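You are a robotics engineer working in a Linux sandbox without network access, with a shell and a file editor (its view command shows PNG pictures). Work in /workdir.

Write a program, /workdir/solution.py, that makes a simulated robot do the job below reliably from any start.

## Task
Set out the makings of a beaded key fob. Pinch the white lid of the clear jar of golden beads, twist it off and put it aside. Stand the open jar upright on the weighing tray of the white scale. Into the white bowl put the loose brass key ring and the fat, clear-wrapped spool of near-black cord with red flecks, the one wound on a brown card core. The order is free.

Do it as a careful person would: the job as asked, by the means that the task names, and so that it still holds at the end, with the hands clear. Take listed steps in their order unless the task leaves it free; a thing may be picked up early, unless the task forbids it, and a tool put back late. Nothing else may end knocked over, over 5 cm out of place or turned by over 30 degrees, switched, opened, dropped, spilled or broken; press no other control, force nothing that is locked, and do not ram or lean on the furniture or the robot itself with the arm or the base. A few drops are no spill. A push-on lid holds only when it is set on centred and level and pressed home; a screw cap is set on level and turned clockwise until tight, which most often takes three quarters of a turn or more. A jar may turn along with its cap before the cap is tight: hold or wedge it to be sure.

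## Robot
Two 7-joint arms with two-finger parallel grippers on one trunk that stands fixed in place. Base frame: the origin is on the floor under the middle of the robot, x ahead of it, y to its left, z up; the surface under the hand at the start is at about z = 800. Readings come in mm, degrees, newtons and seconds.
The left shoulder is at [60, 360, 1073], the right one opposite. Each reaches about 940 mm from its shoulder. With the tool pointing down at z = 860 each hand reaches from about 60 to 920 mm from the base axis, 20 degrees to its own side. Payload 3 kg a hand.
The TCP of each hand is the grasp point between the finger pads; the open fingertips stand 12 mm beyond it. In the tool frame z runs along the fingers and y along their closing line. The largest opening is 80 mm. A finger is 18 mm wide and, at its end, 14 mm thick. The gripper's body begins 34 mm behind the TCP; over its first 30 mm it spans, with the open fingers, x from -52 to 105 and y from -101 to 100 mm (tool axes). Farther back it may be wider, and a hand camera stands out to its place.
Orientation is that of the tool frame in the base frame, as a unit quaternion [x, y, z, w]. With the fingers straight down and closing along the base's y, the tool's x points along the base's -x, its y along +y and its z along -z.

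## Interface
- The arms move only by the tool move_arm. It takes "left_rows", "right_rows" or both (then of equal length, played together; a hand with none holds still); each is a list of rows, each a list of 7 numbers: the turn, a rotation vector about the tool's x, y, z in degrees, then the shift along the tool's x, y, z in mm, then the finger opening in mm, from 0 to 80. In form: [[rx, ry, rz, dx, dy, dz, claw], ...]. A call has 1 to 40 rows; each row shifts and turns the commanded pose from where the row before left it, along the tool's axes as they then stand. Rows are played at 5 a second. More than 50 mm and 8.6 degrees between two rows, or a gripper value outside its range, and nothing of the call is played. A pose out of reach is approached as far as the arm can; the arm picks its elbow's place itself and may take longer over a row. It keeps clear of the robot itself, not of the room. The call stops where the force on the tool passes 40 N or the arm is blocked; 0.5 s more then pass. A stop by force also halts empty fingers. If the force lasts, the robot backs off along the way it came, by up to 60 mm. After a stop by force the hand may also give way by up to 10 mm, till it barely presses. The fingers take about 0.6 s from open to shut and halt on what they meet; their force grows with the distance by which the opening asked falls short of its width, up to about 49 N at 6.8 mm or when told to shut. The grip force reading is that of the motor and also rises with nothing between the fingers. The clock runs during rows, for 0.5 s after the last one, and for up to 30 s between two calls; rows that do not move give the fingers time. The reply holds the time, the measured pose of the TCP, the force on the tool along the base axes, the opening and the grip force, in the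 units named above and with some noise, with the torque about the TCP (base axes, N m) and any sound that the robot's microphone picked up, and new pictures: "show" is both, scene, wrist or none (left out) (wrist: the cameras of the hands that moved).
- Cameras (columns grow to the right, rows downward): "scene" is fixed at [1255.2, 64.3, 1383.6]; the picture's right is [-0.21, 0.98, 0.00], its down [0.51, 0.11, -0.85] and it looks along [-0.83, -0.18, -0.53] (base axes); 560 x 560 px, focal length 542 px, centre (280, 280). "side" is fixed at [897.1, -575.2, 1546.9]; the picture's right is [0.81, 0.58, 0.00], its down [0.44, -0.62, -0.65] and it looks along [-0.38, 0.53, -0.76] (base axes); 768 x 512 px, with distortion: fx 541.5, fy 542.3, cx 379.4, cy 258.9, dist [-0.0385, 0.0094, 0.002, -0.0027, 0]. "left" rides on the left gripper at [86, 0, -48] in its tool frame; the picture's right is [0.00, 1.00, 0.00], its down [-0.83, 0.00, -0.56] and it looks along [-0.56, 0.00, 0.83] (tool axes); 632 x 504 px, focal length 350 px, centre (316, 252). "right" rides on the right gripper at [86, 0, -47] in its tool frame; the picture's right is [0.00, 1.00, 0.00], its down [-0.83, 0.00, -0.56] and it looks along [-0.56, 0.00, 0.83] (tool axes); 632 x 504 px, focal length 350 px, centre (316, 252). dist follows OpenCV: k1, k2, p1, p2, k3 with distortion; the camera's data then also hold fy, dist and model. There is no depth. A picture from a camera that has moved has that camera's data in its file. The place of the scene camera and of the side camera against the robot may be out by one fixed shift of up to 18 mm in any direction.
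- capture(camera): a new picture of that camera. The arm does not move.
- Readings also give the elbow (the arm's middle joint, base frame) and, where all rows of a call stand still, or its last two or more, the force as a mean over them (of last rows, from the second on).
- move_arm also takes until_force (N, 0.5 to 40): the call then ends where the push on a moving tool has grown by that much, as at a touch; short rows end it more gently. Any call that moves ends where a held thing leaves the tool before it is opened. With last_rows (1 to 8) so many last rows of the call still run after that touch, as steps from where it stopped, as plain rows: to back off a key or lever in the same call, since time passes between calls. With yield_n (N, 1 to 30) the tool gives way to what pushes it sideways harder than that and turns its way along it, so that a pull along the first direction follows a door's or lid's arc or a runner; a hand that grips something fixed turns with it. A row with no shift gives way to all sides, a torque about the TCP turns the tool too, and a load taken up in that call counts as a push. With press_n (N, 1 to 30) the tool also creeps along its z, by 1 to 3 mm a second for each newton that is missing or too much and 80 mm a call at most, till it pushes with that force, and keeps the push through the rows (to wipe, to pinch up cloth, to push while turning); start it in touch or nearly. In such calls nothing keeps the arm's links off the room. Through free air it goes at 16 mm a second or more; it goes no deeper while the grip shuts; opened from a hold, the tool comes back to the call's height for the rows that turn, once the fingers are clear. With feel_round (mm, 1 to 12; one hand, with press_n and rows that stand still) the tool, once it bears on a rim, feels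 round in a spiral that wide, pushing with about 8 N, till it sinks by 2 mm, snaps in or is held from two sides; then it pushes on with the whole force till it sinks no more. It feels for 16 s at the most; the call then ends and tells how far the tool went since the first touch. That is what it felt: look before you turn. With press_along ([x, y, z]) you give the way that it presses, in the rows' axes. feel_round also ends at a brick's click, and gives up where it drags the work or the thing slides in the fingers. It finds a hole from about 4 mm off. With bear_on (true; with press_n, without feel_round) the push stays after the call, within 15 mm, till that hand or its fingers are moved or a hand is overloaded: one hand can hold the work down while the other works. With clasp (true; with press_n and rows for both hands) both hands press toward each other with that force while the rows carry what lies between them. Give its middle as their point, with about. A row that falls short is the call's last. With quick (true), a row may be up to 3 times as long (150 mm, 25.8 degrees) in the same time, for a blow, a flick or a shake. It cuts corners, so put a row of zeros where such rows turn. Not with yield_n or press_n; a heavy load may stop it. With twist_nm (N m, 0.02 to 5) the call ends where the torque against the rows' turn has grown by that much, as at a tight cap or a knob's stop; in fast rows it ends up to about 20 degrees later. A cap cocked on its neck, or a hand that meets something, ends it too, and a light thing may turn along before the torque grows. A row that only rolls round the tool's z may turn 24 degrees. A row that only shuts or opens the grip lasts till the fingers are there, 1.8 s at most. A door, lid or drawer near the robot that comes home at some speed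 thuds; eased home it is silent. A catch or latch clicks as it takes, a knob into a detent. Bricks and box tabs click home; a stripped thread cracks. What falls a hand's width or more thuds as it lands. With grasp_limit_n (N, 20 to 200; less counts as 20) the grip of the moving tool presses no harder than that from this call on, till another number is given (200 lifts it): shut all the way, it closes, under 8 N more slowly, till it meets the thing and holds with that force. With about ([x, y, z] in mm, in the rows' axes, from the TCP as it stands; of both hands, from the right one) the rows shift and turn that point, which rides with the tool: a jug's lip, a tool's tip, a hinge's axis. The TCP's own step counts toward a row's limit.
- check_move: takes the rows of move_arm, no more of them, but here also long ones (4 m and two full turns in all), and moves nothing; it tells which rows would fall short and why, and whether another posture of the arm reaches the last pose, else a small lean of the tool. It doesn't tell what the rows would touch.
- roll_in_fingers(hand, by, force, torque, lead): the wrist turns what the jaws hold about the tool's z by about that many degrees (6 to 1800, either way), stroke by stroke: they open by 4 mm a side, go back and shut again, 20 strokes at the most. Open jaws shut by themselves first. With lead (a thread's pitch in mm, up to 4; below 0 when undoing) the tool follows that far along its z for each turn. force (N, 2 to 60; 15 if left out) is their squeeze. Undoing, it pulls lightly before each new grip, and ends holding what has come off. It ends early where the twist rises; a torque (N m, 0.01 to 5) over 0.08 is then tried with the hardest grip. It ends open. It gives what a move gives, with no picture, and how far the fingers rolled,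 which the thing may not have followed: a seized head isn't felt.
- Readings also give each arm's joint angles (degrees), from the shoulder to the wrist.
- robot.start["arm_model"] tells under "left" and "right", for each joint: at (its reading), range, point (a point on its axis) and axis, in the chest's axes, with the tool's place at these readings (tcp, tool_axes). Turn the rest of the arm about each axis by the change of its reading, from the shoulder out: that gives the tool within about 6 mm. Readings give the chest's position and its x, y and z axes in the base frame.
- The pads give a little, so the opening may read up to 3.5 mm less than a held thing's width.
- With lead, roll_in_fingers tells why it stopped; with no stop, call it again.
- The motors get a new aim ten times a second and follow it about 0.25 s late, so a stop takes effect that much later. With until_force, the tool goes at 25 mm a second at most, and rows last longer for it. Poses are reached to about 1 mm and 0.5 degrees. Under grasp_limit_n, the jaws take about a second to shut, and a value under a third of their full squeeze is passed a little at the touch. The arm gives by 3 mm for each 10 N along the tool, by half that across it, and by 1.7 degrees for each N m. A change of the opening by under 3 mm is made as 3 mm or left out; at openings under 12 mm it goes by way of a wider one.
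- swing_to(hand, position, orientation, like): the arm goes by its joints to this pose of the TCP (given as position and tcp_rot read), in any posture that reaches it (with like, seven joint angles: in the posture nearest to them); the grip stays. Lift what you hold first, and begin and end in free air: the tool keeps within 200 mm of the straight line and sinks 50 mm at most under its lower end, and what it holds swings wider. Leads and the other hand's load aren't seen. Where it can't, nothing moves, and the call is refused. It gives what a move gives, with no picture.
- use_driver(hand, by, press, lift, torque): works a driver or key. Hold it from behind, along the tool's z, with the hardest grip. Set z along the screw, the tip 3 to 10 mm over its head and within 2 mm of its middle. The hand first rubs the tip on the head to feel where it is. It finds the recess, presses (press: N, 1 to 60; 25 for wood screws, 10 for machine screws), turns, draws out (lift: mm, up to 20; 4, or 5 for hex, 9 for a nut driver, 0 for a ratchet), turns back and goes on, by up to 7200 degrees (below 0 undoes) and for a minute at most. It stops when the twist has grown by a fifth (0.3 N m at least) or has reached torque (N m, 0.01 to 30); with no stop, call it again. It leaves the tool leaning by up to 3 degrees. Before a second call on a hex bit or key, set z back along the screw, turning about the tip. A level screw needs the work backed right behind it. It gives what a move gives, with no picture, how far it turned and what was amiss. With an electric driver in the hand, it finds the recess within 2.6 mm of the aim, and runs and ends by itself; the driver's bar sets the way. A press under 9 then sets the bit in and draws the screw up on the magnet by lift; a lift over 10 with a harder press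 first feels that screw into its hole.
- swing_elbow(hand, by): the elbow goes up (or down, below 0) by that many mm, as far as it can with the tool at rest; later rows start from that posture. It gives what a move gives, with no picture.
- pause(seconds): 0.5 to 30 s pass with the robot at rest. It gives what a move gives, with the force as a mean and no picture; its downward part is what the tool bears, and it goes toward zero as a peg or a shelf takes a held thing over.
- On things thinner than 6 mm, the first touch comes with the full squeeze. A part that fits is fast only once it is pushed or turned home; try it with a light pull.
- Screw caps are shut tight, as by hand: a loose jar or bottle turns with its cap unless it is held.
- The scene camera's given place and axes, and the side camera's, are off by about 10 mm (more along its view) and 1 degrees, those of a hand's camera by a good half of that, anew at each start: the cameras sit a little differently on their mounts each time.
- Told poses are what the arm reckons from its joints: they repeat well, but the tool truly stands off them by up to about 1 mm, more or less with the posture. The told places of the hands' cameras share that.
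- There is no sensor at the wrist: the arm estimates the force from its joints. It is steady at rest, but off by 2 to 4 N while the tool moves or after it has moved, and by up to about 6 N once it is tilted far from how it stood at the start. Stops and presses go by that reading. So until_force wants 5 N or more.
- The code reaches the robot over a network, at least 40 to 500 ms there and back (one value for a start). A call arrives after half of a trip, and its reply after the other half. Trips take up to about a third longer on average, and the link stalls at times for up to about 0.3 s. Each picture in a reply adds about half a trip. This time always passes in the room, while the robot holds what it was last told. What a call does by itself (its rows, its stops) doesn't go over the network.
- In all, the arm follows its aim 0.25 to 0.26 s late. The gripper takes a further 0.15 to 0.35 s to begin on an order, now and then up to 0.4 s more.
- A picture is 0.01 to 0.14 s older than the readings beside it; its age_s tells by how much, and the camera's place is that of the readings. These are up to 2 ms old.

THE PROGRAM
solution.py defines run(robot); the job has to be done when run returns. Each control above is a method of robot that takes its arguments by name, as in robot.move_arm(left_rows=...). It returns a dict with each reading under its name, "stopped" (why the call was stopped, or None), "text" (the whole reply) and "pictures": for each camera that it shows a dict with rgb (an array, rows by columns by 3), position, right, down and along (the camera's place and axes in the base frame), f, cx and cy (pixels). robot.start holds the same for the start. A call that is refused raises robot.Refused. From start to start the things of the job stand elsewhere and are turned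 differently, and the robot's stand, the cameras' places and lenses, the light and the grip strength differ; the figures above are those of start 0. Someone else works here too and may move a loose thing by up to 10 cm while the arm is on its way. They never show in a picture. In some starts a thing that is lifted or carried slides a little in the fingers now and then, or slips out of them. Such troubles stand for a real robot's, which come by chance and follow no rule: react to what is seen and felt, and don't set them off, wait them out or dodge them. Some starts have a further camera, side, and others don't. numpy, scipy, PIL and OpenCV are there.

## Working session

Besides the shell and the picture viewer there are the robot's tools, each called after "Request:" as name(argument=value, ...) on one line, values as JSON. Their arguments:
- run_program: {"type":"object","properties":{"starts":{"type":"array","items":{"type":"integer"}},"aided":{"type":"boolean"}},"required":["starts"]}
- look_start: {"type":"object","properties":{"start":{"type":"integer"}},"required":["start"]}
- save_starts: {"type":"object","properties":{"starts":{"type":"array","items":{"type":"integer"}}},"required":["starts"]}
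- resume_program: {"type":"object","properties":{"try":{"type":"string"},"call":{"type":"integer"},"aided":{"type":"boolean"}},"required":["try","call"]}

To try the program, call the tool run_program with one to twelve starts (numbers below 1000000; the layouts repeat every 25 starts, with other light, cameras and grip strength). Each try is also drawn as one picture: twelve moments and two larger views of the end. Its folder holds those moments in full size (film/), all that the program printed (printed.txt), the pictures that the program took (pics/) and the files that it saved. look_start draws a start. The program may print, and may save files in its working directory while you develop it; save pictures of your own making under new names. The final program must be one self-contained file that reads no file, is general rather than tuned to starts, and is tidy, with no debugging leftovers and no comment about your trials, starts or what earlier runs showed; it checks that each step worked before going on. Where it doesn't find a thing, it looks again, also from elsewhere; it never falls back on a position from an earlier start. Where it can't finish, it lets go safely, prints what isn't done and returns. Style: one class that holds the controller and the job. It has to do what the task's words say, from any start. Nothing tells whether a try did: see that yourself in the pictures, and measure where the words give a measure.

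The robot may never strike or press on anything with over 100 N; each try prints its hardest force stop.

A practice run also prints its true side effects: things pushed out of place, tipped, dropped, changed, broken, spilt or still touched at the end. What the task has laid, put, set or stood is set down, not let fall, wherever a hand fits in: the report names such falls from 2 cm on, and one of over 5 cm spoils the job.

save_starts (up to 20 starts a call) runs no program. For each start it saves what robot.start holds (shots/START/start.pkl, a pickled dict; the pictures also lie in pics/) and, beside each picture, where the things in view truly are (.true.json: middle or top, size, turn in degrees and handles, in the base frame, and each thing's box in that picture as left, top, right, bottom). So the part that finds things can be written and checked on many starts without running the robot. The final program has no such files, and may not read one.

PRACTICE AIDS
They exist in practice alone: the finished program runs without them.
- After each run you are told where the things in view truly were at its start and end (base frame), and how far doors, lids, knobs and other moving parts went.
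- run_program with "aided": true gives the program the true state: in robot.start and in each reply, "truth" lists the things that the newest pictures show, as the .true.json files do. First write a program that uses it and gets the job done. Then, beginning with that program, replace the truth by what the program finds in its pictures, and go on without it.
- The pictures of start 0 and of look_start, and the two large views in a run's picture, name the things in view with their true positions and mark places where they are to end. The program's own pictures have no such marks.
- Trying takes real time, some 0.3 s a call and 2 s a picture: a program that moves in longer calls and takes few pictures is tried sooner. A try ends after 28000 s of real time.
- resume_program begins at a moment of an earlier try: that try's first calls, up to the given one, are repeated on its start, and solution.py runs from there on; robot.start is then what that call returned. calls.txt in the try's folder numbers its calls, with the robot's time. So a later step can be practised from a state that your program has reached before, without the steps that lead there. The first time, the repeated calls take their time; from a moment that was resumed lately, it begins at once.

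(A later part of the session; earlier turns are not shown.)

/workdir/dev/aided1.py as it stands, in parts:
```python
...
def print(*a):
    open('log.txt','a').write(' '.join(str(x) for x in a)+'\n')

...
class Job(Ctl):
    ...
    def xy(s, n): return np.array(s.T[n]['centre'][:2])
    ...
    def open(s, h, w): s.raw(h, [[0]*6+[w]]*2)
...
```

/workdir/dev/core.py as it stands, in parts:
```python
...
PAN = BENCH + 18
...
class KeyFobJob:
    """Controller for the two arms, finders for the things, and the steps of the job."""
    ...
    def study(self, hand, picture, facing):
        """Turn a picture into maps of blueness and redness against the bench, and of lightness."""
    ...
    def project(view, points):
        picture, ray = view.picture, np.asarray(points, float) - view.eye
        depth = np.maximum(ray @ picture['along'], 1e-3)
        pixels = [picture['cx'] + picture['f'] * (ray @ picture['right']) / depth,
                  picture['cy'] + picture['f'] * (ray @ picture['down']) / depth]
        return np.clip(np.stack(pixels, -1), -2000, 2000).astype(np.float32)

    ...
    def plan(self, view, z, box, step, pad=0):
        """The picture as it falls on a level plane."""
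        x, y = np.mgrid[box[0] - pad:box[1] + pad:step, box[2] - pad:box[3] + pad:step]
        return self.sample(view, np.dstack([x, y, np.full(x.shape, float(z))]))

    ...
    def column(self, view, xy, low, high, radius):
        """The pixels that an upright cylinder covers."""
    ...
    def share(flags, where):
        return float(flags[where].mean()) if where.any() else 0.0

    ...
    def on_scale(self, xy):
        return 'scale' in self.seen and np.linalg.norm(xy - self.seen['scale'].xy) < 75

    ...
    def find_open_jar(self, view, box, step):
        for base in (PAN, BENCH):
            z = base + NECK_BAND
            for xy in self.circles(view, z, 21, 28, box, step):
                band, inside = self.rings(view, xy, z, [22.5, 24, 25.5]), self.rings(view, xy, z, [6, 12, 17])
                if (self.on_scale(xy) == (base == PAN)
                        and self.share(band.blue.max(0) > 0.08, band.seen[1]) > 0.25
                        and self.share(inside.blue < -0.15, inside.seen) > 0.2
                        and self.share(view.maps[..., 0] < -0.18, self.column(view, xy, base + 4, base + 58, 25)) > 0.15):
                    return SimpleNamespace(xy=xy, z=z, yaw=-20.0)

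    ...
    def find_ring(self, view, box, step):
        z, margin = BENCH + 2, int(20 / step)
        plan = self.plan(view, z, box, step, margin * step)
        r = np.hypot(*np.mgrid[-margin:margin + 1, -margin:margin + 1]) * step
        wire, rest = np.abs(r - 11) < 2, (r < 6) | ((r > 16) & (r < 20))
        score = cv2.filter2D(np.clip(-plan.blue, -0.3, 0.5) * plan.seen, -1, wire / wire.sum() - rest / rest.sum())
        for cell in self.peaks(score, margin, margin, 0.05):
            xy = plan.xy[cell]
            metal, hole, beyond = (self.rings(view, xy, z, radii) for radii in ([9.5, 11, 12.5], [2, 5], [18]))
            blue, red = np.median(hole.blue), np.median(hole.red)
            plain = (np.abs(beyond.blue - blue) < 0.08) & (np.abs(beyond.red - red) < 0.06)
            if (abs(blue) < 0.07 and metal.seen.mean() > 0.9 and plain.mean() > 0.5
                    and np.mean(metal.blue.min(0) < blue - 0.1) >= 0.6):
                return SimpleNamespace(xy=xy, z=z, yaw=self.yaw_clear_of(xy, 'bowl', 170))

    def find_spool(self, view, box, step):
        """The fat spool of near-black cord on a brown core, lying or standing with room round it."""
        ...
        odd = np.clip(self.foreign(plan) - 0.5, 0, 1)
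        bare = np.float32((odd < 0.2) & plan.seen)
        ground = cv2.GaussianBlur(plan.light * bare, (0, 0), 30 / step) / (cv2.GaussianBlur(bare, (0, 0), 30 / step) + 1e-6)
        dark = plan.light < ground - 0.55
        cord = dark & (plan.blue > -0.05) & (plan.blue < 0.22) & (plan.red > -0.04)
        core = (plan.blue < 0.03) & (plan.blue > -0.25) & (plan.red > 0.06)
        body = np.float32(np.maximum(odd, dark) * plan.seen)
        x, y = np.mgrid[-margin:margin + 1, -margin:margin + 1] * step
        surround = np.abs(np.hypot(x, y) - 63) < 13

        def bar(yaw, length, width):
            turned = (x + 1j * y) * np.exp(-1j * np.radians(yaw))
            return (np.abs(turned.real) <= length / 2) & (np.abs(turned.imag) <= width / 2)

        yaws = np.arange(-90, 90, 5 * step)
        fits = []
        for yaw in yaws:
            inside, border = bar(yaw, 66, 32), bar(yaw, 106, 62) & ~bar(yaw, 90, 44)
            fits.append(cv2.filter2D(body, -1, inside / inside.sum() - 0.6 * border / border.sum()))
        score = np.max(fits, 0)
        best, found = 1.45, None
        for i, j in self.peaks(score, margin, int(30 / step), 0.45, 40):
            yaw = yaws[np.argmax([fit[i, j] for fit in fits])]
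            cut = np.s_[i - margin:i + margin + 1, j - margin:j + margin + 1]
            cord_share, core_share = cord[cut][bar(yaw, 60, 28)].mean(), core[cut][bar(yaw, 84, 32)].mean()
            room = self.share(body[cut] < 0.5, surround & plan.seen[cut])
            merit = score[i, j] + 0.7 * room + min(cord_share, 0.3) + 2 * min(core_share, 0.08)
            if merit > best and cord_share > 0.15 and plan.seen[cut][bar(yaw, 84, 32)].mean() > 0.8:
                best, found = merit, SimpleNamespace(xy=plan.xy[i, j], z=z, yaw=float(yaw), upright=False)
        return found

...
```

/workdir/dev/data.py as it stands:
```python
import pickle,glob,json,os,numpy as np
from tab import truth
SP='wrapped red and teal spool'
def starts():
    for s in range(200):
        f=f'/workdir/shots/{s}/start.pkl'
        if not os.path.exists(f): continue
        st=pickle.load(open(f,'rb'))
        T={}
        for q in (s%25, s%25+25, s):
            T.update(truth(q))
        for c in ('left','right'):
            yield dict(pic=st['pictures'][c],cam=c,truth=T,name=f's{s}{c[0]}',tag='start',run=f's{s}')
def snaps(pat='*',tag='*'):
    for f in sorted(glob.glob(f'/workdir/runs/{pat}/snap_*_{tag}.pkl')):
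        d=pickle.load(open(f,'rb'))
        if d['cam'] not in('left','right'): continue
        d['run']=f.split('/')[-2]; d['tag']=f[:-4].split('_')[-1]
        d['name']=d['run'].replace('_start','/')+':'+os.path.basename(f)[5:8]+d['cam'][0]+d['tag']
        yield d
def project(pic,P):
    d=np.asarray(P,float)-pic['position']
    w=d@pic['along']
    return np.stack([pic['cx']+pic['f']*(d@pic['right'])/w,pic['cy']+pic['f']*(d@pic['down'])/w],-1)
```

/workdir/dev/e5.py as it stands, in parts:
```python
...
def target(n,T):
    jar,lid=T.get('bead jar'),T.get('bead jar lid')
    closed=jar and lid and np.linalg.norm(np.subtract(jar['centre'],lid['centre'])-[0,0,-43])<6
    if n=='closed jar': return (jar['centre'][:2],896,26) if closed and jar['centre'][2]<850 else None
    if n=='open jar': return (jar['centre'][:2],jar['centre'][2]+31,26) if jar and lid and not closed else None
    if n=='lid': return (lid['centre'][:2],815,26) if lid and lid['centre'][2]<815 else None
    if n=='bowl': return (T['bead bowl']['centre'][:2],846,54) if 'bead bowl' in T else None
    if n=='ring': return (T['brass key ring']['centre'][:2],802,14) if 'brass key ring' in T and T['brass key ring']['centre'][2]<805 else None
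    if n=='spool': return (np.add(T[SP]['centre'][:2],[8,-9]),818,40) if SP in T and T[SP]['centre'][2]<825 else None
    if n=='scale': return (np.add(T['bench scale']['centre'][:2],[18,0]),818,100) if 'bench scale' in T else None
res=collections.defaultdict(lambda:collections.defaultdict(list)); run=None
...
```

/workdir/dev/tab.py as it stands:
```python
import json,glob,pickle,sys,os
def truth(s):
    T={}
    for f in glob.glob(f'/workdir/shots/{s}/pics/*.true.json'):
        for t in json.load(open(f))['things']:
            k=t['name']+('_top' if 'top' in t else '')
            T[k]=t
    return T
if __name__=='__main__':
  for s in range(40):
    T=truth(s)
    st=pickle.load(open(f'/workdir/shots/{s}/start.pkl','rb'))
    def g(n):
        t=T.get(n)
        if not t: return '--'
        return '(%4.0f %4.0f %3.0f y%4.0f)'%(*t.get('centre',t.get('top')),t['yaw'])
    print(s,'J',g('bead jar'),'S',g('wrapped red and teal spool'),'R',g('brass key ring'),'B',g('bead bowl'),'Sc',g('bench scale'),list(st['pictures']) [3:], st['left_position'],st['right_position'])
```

```bash
cd /workdir/dev; cat > e6.py <<'E'
from data import *
import itertools, collections, sys, types
from types import SimpleNamespace as NS
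from scipy.spatial.transform import Rotation as Rot
src=open('core.py').read().replace("            if merit > best and","""            _d=dark[cut]&bar(yaw,60,28)
            _o=[body[cut][bar(yaw,60,40)&~bar(yaw,60,26)].mean(), plan.seen[cut][surround].mean()]
            DBG.append((plan.xy[i,j],merit,score[i,j],room,cord_share,core_share,np.median(plan.blue[cut][_d]) if _d.any() else 9,np.median(plan.red[cut][_d]) if _d.any() else 9,*_o,plan.seen[cut][bar(yaw, 84, 32)].mean(),yaw))
            if merit > best and""")
core=types.ModuleType('c'); core.DBG=[]; exec(src,core.__dict__)
pos=[];neg=[];run=None
for d in itertools.chain(starts(),snaps(sys.argv[1])):
    if d['run']!=run: J=core.KeyFobJob(NS(start={})); run=d['run']
    if d['tag'] not in('start','survey','lid','open','bowl','ring','final','liddown','spool'): continue
    T=d['truth']; v=J.study(d['cam'],d['pic'],Rot.identity())
    core.DBG.clear(); J.find_spool(v,core.AREA,2.0)
    t=np.add(T[SP]['centre'][:2],[8,-9]) if SP in T else np.add(T['bench scale']['centre'][:2],[59,-530])
    for c in core.DBG:
        e=np.linalg.norm(c[0]-t)
        if c[-2]<.8: continue
        if e<26: pos.append((d['name'],c[0]-T['bench scale']['centre'][:2],c[1:]))
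        elif e>50: neg.append((d['name'],c[0]-T['bench scale']['centre'][:2],c[1:]))
pickle.dump((pos,neg),open('/tmp/e6.pkl','wb'))
np.set_printoptions(suppress=True,linewidth=200,precision=2)
print('merit score room cord core blue red flank surseen seen yaw')
P=np.array([p[2] for p in pos]); print(len(P)); print(np.percentile(P,[0,5,50,95,100],axis=0))
for p in sorted(pos,key=lambda p:p[2][0])[:12]: print(p[0],p[1],np.array(p[2]))
print('neg')
for p in sorted([p for p in neg if p[2][3]>.15],key=lambda p:-p[2][0])[:22]: print(p[0],p[1],np.array(p[2]))
E
python3 e6.py '00[78]*'
python3 - <<'E'
from data import *
import cv2
D={d['name']:d for d in starts()}
D.update({d['name']:d for d in snaps('007*')})
ims=[]
for n,rel,z in [('s6l',(228,-132),877),('s16l',(-113,-410),877),('s12r',(46,-534),802),('s20l',(174,-236),802),('007/0:019lopen',(-154,-594),802),('s24l',(3,-271),802)]:
    d=D[n]; im=d['pic']['rgb'][...,::-1].copy(); uv=project(d['pic'],[*np.add(d['truth']['bench scale']['centre'][:2],rel),z]); cv2.circle(im,tuple(int(x) for x in uv),25,(0,0,255),1); ims.append(im)
cv2.imwrite('/tmp/a.png',np.vstack([np.hstack(ims[:3]),np.hstack(ims[3:])]))
E
```

```text
merit score room cord core blue red flank surseen seen yaw
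86
[[  1.15   0.54   0.49   0.     0.    -0.07  -0.12   0.21   0.29   0.8  -80.  ]
 [  1.32   0.61   0.66   0.05   0.02  -0.03  -0.     0.24   0.59   0.88 -30.  ]
 [  2.     0.84   1.     0.43   0.12   0.08   0.07   0.36   1.     1.   -10.  ]
 [  2.06   0.9    1.     0.53   0.17   0.16   0.09   0.88   1.     1.    17.5 ]
 [  2.07   0.96   1.     0.64   0.22   9.     9.     0.99   1.     1.    80.  ]]
008/1:040rfinal [ -18. -196.] [  1.15   0.69   0.65   0.     0.     0.16  -0.1    0.8    1.     1.   -10.  ]
007/0:041lfinal [  36. -154.] [ 1.16  0.73  0.61  0.    0.    0.19 -0.12  0.89  1.    1.    0.  ]
008/13:041lfinal [ -50. -172.] [  1.2    0.73   0.64   0.01   0.     0.17  -0.09   0.92   1.     1.   -10.  ]
s26l [  64. -510.] [  1.24   0.55   0.49   0.19   0.17  -0.07   0.07   0.41   0.59   0.99 -30.  ]
007/0:003rlid [  40. -536.] [ 1.31  0.63  0.65  0.06  0.11 -0.01  0.06  0.67  0.69  0.93 30.  ]
007/0:005rlid [  46. -542.] [ 1.35  0.59  0.66  0.14  0.09 -0.02  0.02  0.52  0.69  0.96 30.  ]
s36l [  66. -532.] [  1.39   0.85   0.77   0.     0.     9.     9.     0.85   0.6    1.   -30.  ]
008/5:040rfinal [ -56. -230.] [ 1.44  0.77  0.85  0.05  0.01  0.17 -0.03  0.99  0.62  1.   20.  ]
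s18r [  48. -542.] [ 1.55  0.54  1.    0.16  0.17 -0.04  0.04  0.24  0.63  0.8  10.  ]
008/8:021lopen [  50. -526.] [  1.67   0.66   1.     0.18   0.06  -0.04   0.02   0.46   0.29   0.84 -80.  ]
s10r [  40. -524.] [  1.67   0.58   1.     0.23   0.11  -0.01   0.02   0.21   0.66   0.88 -10.  ]
008/20:034rspool [  70. -536.] [ 1.72  0.72  0.78  0.46  0.11  0.08  0.03  0.36  0.69  0.92 10.  ]
neg
008/8:040rfinal [ 200. -252.] [  1.87   0.88   0.86   0.29   0.05   0.08   0.12   0.81   0.61   1.   -80.  ]
s6r [ 178. -260.] [  1.86   0.88   0.83   0.41   0.05   0.09   0.11   0.81   0.61   1.   -80.  ]
008/8:002rsurvey [ 198. -252.] [  1.82   0.87   0.81   0.31   0.04   0.09   0.1    0.8    0.61   1.   -80.  ]
007/0:040rfinal [ 196. -256.] [  1.8    0.86   0.83   0.3    0.03   0.09   0.12   0.9    0.63   1.   -80.  ]
007/0:002rsurvey [ 196. -256.] [  1.79   0.84   0.82   0.29   0.04   0.08   0.13   0.89   0.63   1.   -80.  ]
s3r [ 192. -248.] [  1.78   0.78   0.8    0.29   0.07   0.07   0.11   0.92   0.69   0.94 -20.  ]
s39r [ 192. -248.] [  1.73   0.82   0.9    0.25   0.02   0.1    0.05   0.57   0.59   1.   -90.  ]
s17l [ 192. -246.] [  1.73   0.82   0.83   0.29   0.02   0.09   0.12   0.8    0.63   0.96 -60.  ]
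s19l [ 176. -244.] [  1.72   0.79   0.81   0.26   0.05   0.06   0.11   0.75   0.64   0.96 -60.  ]
008/13:019lopen [ 192. -252.] [  1.71   0.85   0.77   0.19   0.06   0.1    0.14   0.91   0.36   1.   -20.  ]
s33r [ 188. -264.] [  1.71   0.78   0.77   0.23   0.1    0.07   0.1    0.9    0.69   0.92 -10.  ]
s5l [ 192. -240.] [  1.7    0.77   0.75   0.24   0.14   0.07   0.14   0.88   0.69   0.94 -20.  ]
s8r [ 208. -250.] [  1.69   0.76   0.78   0.22   0.09   0.06   0.11   0.91   0.71   0.97 -10.  ]
008/8:041lfinal [ 196. -246.] [  1.67   0.83   0.79   0.17   0.06   0.07   0.09   0.95   0.68   0.99 -50.  ]
s4l [ 188. -336.] [  1.67   0.87   0.66   0.21   0.07   0.11   0.01   0.84   0.66   0.95 -40.  ]
008/8:041lfinal [ 198. -326.] [  1.67   0.85   0.65   0.21   0.08   0.09   0.02   0.79   0.66   0.95 -40.  ]
008/8:001lsurvey [ 194. -246.] [  1.66   0.85   0.81   0.16   0.04   0.09   0.08   0.94   0.66   0.97 -50.  ]
008/13:005rlid [ 184. -256.] [  1.66   0.85   0.72   0.23   0.04   0.11   0.1    0.75   0.61   1.   -80.  ]
008/1:005rlid [ 196. -248.] [  1.65   0.77   0.85   0.16   0.06   0.05   0.13   0.51   0.35   0.99 -90.  ]
s27l [-162. -278.] [  1.64   0.82   0.75   0.77   0.     0.08  -0.03   0.63   0.7    0.97 -90.  ]
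008/8:019lopen [ 204. -244.] [  1.64   0.8    0.83   0.23   0.01   0.09   0.14   0.86   0.57   0.98 -90.  ]
s23r [ 200. -248.] [1.63 0.76 0.73 0.2  0.08 0.08 0.07 0.87 0.74 1.   0.  ]
```

View /tmp/a.png

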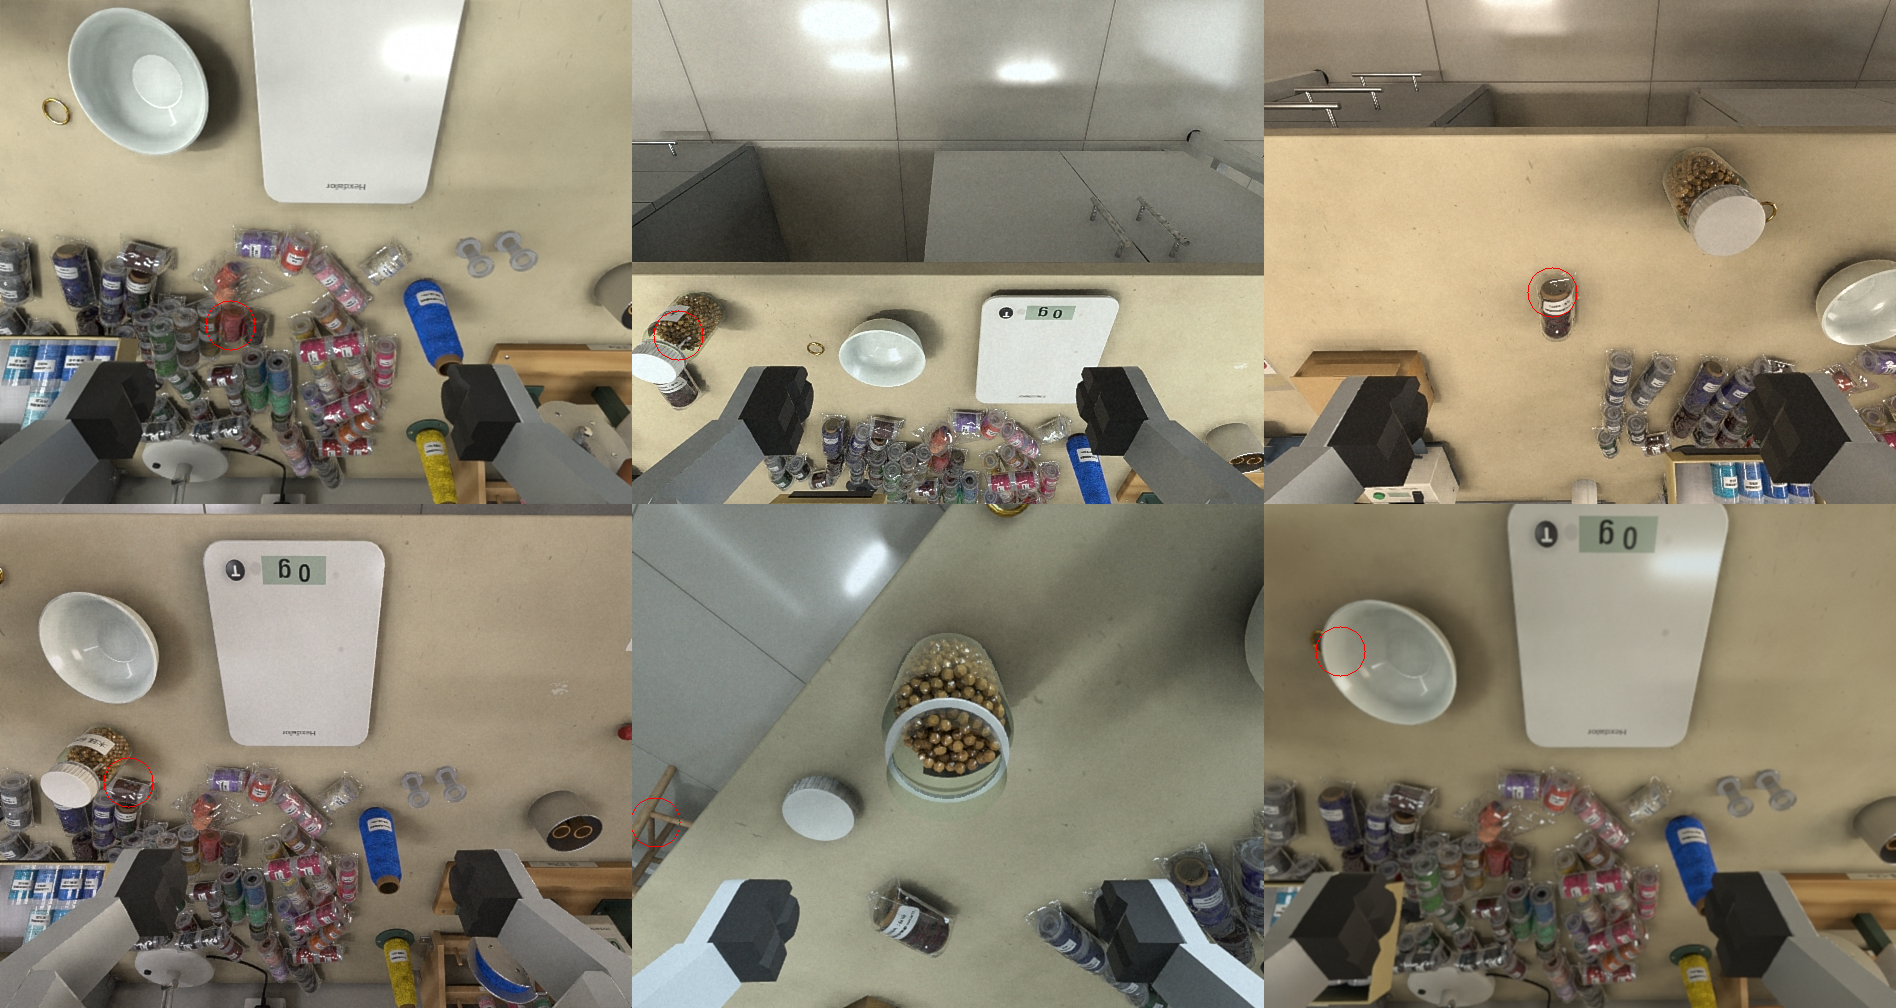

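```bash
cd /workdir/dev; python3 - <<'E'
s=open('core.py').read()
s=s.replace("""        surround = np.abs(np.hypot(x, y) - 63) < 13
""","""        surround = np.abs(np.hypot(x, y) - 63) < 13
        clear = cv2.erode(np.uint8(body < 0.4), np.ones((int(10 / step),) * 2)) * plan.seen
""").replace("room = self.share(body[cut] < 0.5, surround & plan.seen[cut])","room = clear[cut][surround].mean()")
open('core.py','w').write(s)
E
python3 e6.py '00[78]*' > /tmp/o1 &
cat > e7.py <<'E'
from data import *
import itertools, collections, sys, types
from types import SimpleNamespace as NS
from scipy.spatial.transform import Rotation as Rot
src=open('core.py').read().replace("            if (abs(blue) < 0.07 and metal","""            DBG.append(('ring',xy,score[cell],blue,plain.mean(),np.mean(metal.blue.min(0) < blue - 0.1),np.median(metal.blue.min(0))-blue,np.median(hole.light)-np.median(beyond.light),np.std(hole.light),metal.seen.mean()))
            if (0 and abs(blue) < 0.07 and metal""").replace("""                if (self.on_scale(xy) == (base == PAN)""","""                if self.on_scale(xy) == (base == PAN): DBG.append(('band',xy,self.share(band.blue.max(0) > 0.08, band.seen[1]),self.share(inside.blue < -0.15, inside.seen),self.share(view.maps[..., 0] < -0.18, self.column(view, xy, base + 4, base + 58, 25)),self.share(band.light.max(0)>np.median(inside.light)+.25,band.seen[1]),band.seen.mean()))
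                if (0 and self.on_scale(xy) == (base == PAN)""")
core=types.ModuleType('c'); core.DBG=[]; exec(src,core.__dict__)
pos=collections.defaultdict(list);neg=collections.defaultdict(list);run=None
for d in itertools.chain(starts(),snaps(sys.argv[1])):
    if d['run']!=run: J=core.KeyFobJob(NS(start={})); run=d['run']
    if d['tag'] not in('start','survey','lid','open','bowl','ring','final','liddown','spool','lidoff2','onscale'): continue
    T=d['truth']; v=J.study(d['cam'],d['pic'],Rot.identity()); J.seen['scale']=NS(xy=np.add(T['bench scale']['centre'][:2],[18,0]))
    core.DBG.clear(); J.find_ring(v,core.AREA,2.0); J.find_open_jar(v,core.AREA,2.0)
    for k,xy,*f in core.DBG:
        t=T.get('brass key ring' if k=='ring' else 'bead jar')
        good=t and np.linalg.norm(xy-t['centre'][:2])<22 and (t['centre'][2]<805 if k=='ring' else d['tag'] in('open','bowl','ring','final','liddown','spool','lidoff2','onscale'))
        if f[-1]>.9: (pos if good else neg)[k].append((d['name'],xy-T['bench scale']['centre'][:2],f))
np.set_printoptions(suppress=True,linewidth=200,precision=2)
for k in pos:
    P=np.array([p[2] for p in pos[k]]); print(k,len(P)); print(np.percentile(P,[0,2,5,50,95,100],axis=0))
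for p in [p for p in neg['ring'] if abs(p[2][1])<.07 and p[2][2]>.45 and p[2][3]>.5]: print(p[0],p[1],np.array(p[2]))
for p in [p for p in neg['band'] if p[2][0]>.2 and p[2][1]>.15 and p[2][2]>.12]: print(p[0],p[1],np.array(p[2]))
E
python3 e7.py '00[78]*' > /tmp/o2; wait; cat /tmp/o1 /tmp/o2
```

```text
merit score room cord core blue red flank surseen seen yaw
86
[[  1.03   0.54   0.18   0.     0.    -0.07  -0.12   0.21   0.29   0.8  -80.  ]
 [  1.14   0.61   0.43   0.05   0.02  -0.03  -0.     0.24   0.59   0.88 -30.  ]
 [  1.95   0.84   0.89   0.43   0.12   0.08   0.07   0.36   1.     1.   -10.  ]
 [  2.05   0.9    1.     0.53   0.17   0.16   0.09   0.88   1.     1.    17.5 ]
 [  2.07   0.96   1.     0.64   0.22   9.     9.     0.99   1.     1.    80.  ]]
s26l [  64. -510.] [  1.03   0.55   0.18   0.19   0.17  -0.07   0.07   0.41   0.59   0.99 -30.  ]
008/1:040rfinal [ -18. -196.] [  1.1    0.69   0.57   0.     0.     0.16  -0.1    0.8    1.     1.   -10.  ]
007/0:041lfinal [  36. -154.] [ 1.11  0.73  0.54  0.    0.    0.19 -0.12  0.89  1.    1.    0.  ]
s36l [  66. -532.] [  1.13   0.85   0.4    0.     0.     9.     9.     0.85   0.6    1.   -30.  ]
007/0:003rlid [  40. -536.] [ 1.14  0.63  0.41  0.06  0.11 -0.01  0.06  0.67  0.69  0.93 30.  ]
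008/5:040rfinal [ -56. -230.] [ 1.16  0.77  0.45  0.05  0.01  0.17 -0.03  0.99  0.62  1.   20.  ]
008/13:041lfinal [ -50. -172.] [  1.16   0.73   0.59   0.01   0.     0.17  -0.09   0.92   1.     1.   -10.  ]
008/8:021lopen [  50. -526.] [  1.17   0.66   0.29   0.18   0.06  -0.04   0.02   0.46   0.29   0.84 -80.  ]
007/0:005rlid [  46. -542.] [ 1.19  0.59  0.43  0.14  0.09 -0.02  0.02  0.52  0.69  0.96 30.  ]
s18r [  48. -542.] [ 1.28  0.54  0.61  0.16  0.17 -0.04  0.04  0.24  0.63  0.8  10.  ]
s10r [  40. -524.] [  1.43   0.58   0.66   0.23   0.11  -0.01   0.02   0.21   0.66   0.88 -10.  ]
008/1:020lopen [  62. -520.] [  1.44   0.61   0.54   0.35   0.08   0.08   0.05   0.24   0.57   0.88 -10.  ]
neg
s6r [ 178. -260.] [  1.59   0.88   0.44   0.41   0.05   0.09   0.11   0.81   0.61   1.   -80.  ]
008/8:040rfinal [ 200. -252.] [  1.58   0.88   0.44   0.29   0.05   0.08   0.12   0.81   0.61   1.   -80.  ]
s3r [ 192. -248.] [  1.54   0.78   0.47   0.29   0.07   0.07   0.11   0.92   0.69   0.94 -20.  ]
007/0:040rfinal [ 196. -256.] [  1.54   0.86   0.45   0.3    0.03   0.09   0.12   0.9    0.63   1.   -80.  ]
008/6:002rsurvey [ 182. -258.] [  1.53   0.72   0.51   0.32   0.07   0.06   0.13   0.83   1.     1.   -70.  ]
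008/8:002rsurvey [ 198. -252.] [  1.53   0.87   0.4    0.31   0.04   0.09   0.1    0.8    0.61   1.   -80.  ]
008/1:002rsurvey [ 200. -250.] [  1.52   0.73   0.48   0.31   0.08   0.05   0.13   0.85   0.99   1.   -70.  ]
007/0:002rsurvey [ 196. -256.] [  1.52   0.84   0.43   0.29   0.04   0.08   0.13   0.89   0.63   1.   -80.  ]
008/6:040rfinal [ 182. -258.] [  1.52   0.72   0.51   0.34   0.07   0.07   0.12   0.83   1.     1.   -70.  ]
s5l [ 192. -240.] [  1.5    0.77   0.47   0.24   0.14   0.07   0.14   0.88   0.69   0.94 -20.  ]
008/1:040rfinal [ 200. -250.] [  1.5    0.73   0.47   0.28   0.08   0.04   0.13   0.83   0.98   1.   -70.  ]
s17l [ 192. -246.] [  1.5    0.82   0.49   0.29   0.02   0.09   0.12   0.8    0.63   0.96 -60.  ]
s33r [ 188. -264.] [  1.48   0.78   0.44   0.23   0.1    0.07   0.1    0.9    0.69   0.92 -10.  ]
008/5:002rsurvey [ 178. -248.] [ 1.48  0.73  0.56  0.28  0.04  0.09  0.08  0.53  1.    1.   70.  ]
s31r [ 204. -256.] [  1.48   0.73   0.51   0.35   0.04   0.09   0.13   0.86   1.     1.   -70.  ]
008/13:041lfinal [ 186. -246.] [  1.47   0.72   0.56   0.2    0.08   0.04   0.13   0.94   1.     1.   -50.  ]
s21l [ 192. -252.] [  1.47   0.71   0.53   0.26   0.07   0.07   0.11   0.93   0.87   1.   -50.  ]
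s19l [ 176. -244.] [  1.46   0.79   0.45   0.26   0.05   0.06   0.11   0.75   0.64   0.96 -60.  ]
008/8:041lfinal [ 196. -246.] [  1.46   0.83   0.48   0.17   0.06   0.07   0.09   0.95   0.68   0.99 -50.  ]
s8r [ 208. -250.] [  1.46   0.76   0.46   0.22   0.09   0.06   0.11   0.91   0.71   0.97 -10.  ]
s37r [ 188. -242.] [  1.46   0.74   0.54   0.25   0.04   0.08   0.08   0.81   1.     1.   -80.  ]
s27l [-162. -278.] [  1.45   0.82   0.48   0.77   0.     0.08  -0.03   0.63   0.7    0.97 -90.  ]
ring 205
[[ 0.05 -0.07  0.25  0.15 -0.96 -0.28  0.01  0.97]
 [ 0.05 -0.06  0.5   0.17 -0.84 -0.17  0.01  1.  ]
 [ 0.05 -0.06  0.61  0.19 -0.74 -0.15  0.01  1.  ]
 [ 0.18 -0.02  0.98  0.92 -0.27 -0.05  0.03  1.  ]
 [ 0.34  0.02  1.    1.   -0.    0.08  0.07  1.  ]
 [ 0.38  0.17  1.    1.    0.01  0.36  0.33  1.  ]]
band 54
[[0.17 0.2  0.23 0.42 1.  ]
 [0.18 0.31 0.28 0.49 1.  ]
 [0.47 0.31 0.31 0.6  1.  ]
 [1.   0.62 0.45 0.97 1.  ]
 [1.   0.72 0.6  1.   1.  ]
 [1.   0.74 0.65 1.   1.  ]]
s0r [  46. -532.] [ 0.11  0.05  0.75  0.67 -0.15 -0.43  0.21  1.  ]
s1r [  48. -534.] [ 0.11  0.01  0.58  0.52 -0.1  -0.5   0.19  1.  ]
s8r [  54. -530.] [ 0.11 -0.01  0.73  0.52 -0.1  -0.51  0.09  1.  ]
s9r [  44. -530.] [ 0.12 -0.    0.71  0.56 -0.13 -0.6   0.1   1.  ]
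s10l [ -84. -418.] [ 0.05  0.04  0.54  0.56 -0.18  0.35  0.17  1.  ]
s11r [  32. -532.] [ 0.1   0.03  0.77  0.6  -0.12 -0.53  0.13  1.  ]
s12r [  46. -534.] [ 0.11 -0.01  0.56  0.62 -0.13 -0.53  0.06  1.  ]
s15r [  54. -528.] [ 0.1  -0.02  0.54  0.58 -0.12 -0.39  0.08  1.  ]
s19r [  42. -532.] [ 0.1   0.02  0.65  0.58 -0.12 -0.48  0.09  1.  ]
s20l [ 174. -236.] [ 0.1   0.05  0.65  0.79 -0.13 -0.4   0.21  1.  ]
s22r [  54. -526.] [ 0.11 -0.01  0.69  0.52 -0.11 -0.55  0.08  1.  ]
s23r [ -90. -614.] [ 0.1   0.05  0.6   0.54 -0.14 -0.04  0.18  1.  ]
s23r [  42. -524.] [ 0.1   0.03  0.69  0.69 -0.13 -0.33  0.2   1.  ]
s26r [  50. -532.] [ 0.1  -0.01  0.58  0.54 -0.11 -0.47  0.06  1.  ]
s27r [  46. -532.] [ 0.11  0.01  0.67  0.58 -0.13 -0.5   0.09  1.  ]
s30r [  42. -528.] [ 0.1   0.05  0.65  0.65 -0.12 -0.38  0.26  1.  ]
s34l [  -4. -278.] [ 0.11 -0.02  0.6   0.54 -0.15 -0.05  0.05  1.  ]
s34r [  54. -514.] [ 0.09 -0.02  0.65  0.6  -0.12 -0.38  0.07  1.  ]
s34r [ -76. -470.] [ 0.06  0.03  0.46  0.54 -0.17 -0.13  0.31  1.  ]
s35l [-104. -394.] [ 0.08 -0.03  0.56  0.54 -0.1  -0.3   0.09  1.  ]
s39r [  54. -526.] [ 0.09  0.02  0.48  0.56 -0.14 -0.37  0.15  1.  ]
007/0:004rlid [  48. -538.] [ 0.11  0.02  0.65  0.54 -0.15 -0.38  0.07  1.  ]
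007/0:005rlid [  56. -526.] [ 0.1   0.01  0.56  0.54 -0.12 -0.42  0.05  1.  ]
007/0:019lopen [-154. -594.] [ 0.12  0.05  0.62  0.9  -0.2  -0.02  0.27  1.  ]
008/1:004rlid [  88. -474.] [ 0.07  0.02  0.6   0.54 -0.3  -0.12  0.35  1.  ]
008/1:034rspool [  54. -534.] [ 0.1  -0.02  0.65  0.52 -0.12 -0.46  0.08  1.  ]
008/20:004rlid [ 114. -276.] [ 0.08  0.06  0.5   0.52 -0.18  0.16  0.35  1.  ]
008/20:004rlid [ 140. -254.] [ 0.08  0.03  0.52  0.52 -0.33  0.12  0.45  1.  ]
008/20:020lopen [  44. -538.] [ 0.12  0.02  0.56  0.67 -0.16 -0.66  0.04  1.  ]
008/20:034rspool [  46. -536.] [ 0.12 -0.01  0.69  0.52 -0.12 -0.47  0.08  1.  ]
008/5:003rlid [ 134. -404.] [ 0.08  0.07  0.46  0.54 -0.39  0.19  0.3   1.  ]
008/5:020lopen [  48. -540.] [ 0.12  0.    0.56  0.6  -0.14 -0.56  0.05  1.  ]
008/5:034rspool [  46. -534.] [ 0.11 -0.02  0.5   0.52 -0.1  -0.38  0.1   1.  ]
008/6:004rlid [-178. -558.] [ 0.12  0.06  0.62  0.94 -0.24  0.07  0.2   1.  ]
008/6:034rspool [  44. -544.] [ 0.1   0.02  0.65  0.52 -0.11 -0.47  0.05  1.  ]
008/8:002rsurvey [  54. -532.] [ 0.11 -0.    0.71  0.52 -0.11 -0.56  0.02  1.  ]
s6l [ 228.36 -132.35] [0.4  0.24 0.17 0.17 1.  ]
s7r [-124.58 -551.83] [0.23 0.72 0.28 0.54 1.  ]
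s16l [-112.61 -409.93] [0.29 0.77 0.37 0.92 0.97]
008/13:015rlidoff2 [  11.96 -340.7 ] [0.21 0.62 0.35 0.54 1.  ]
```

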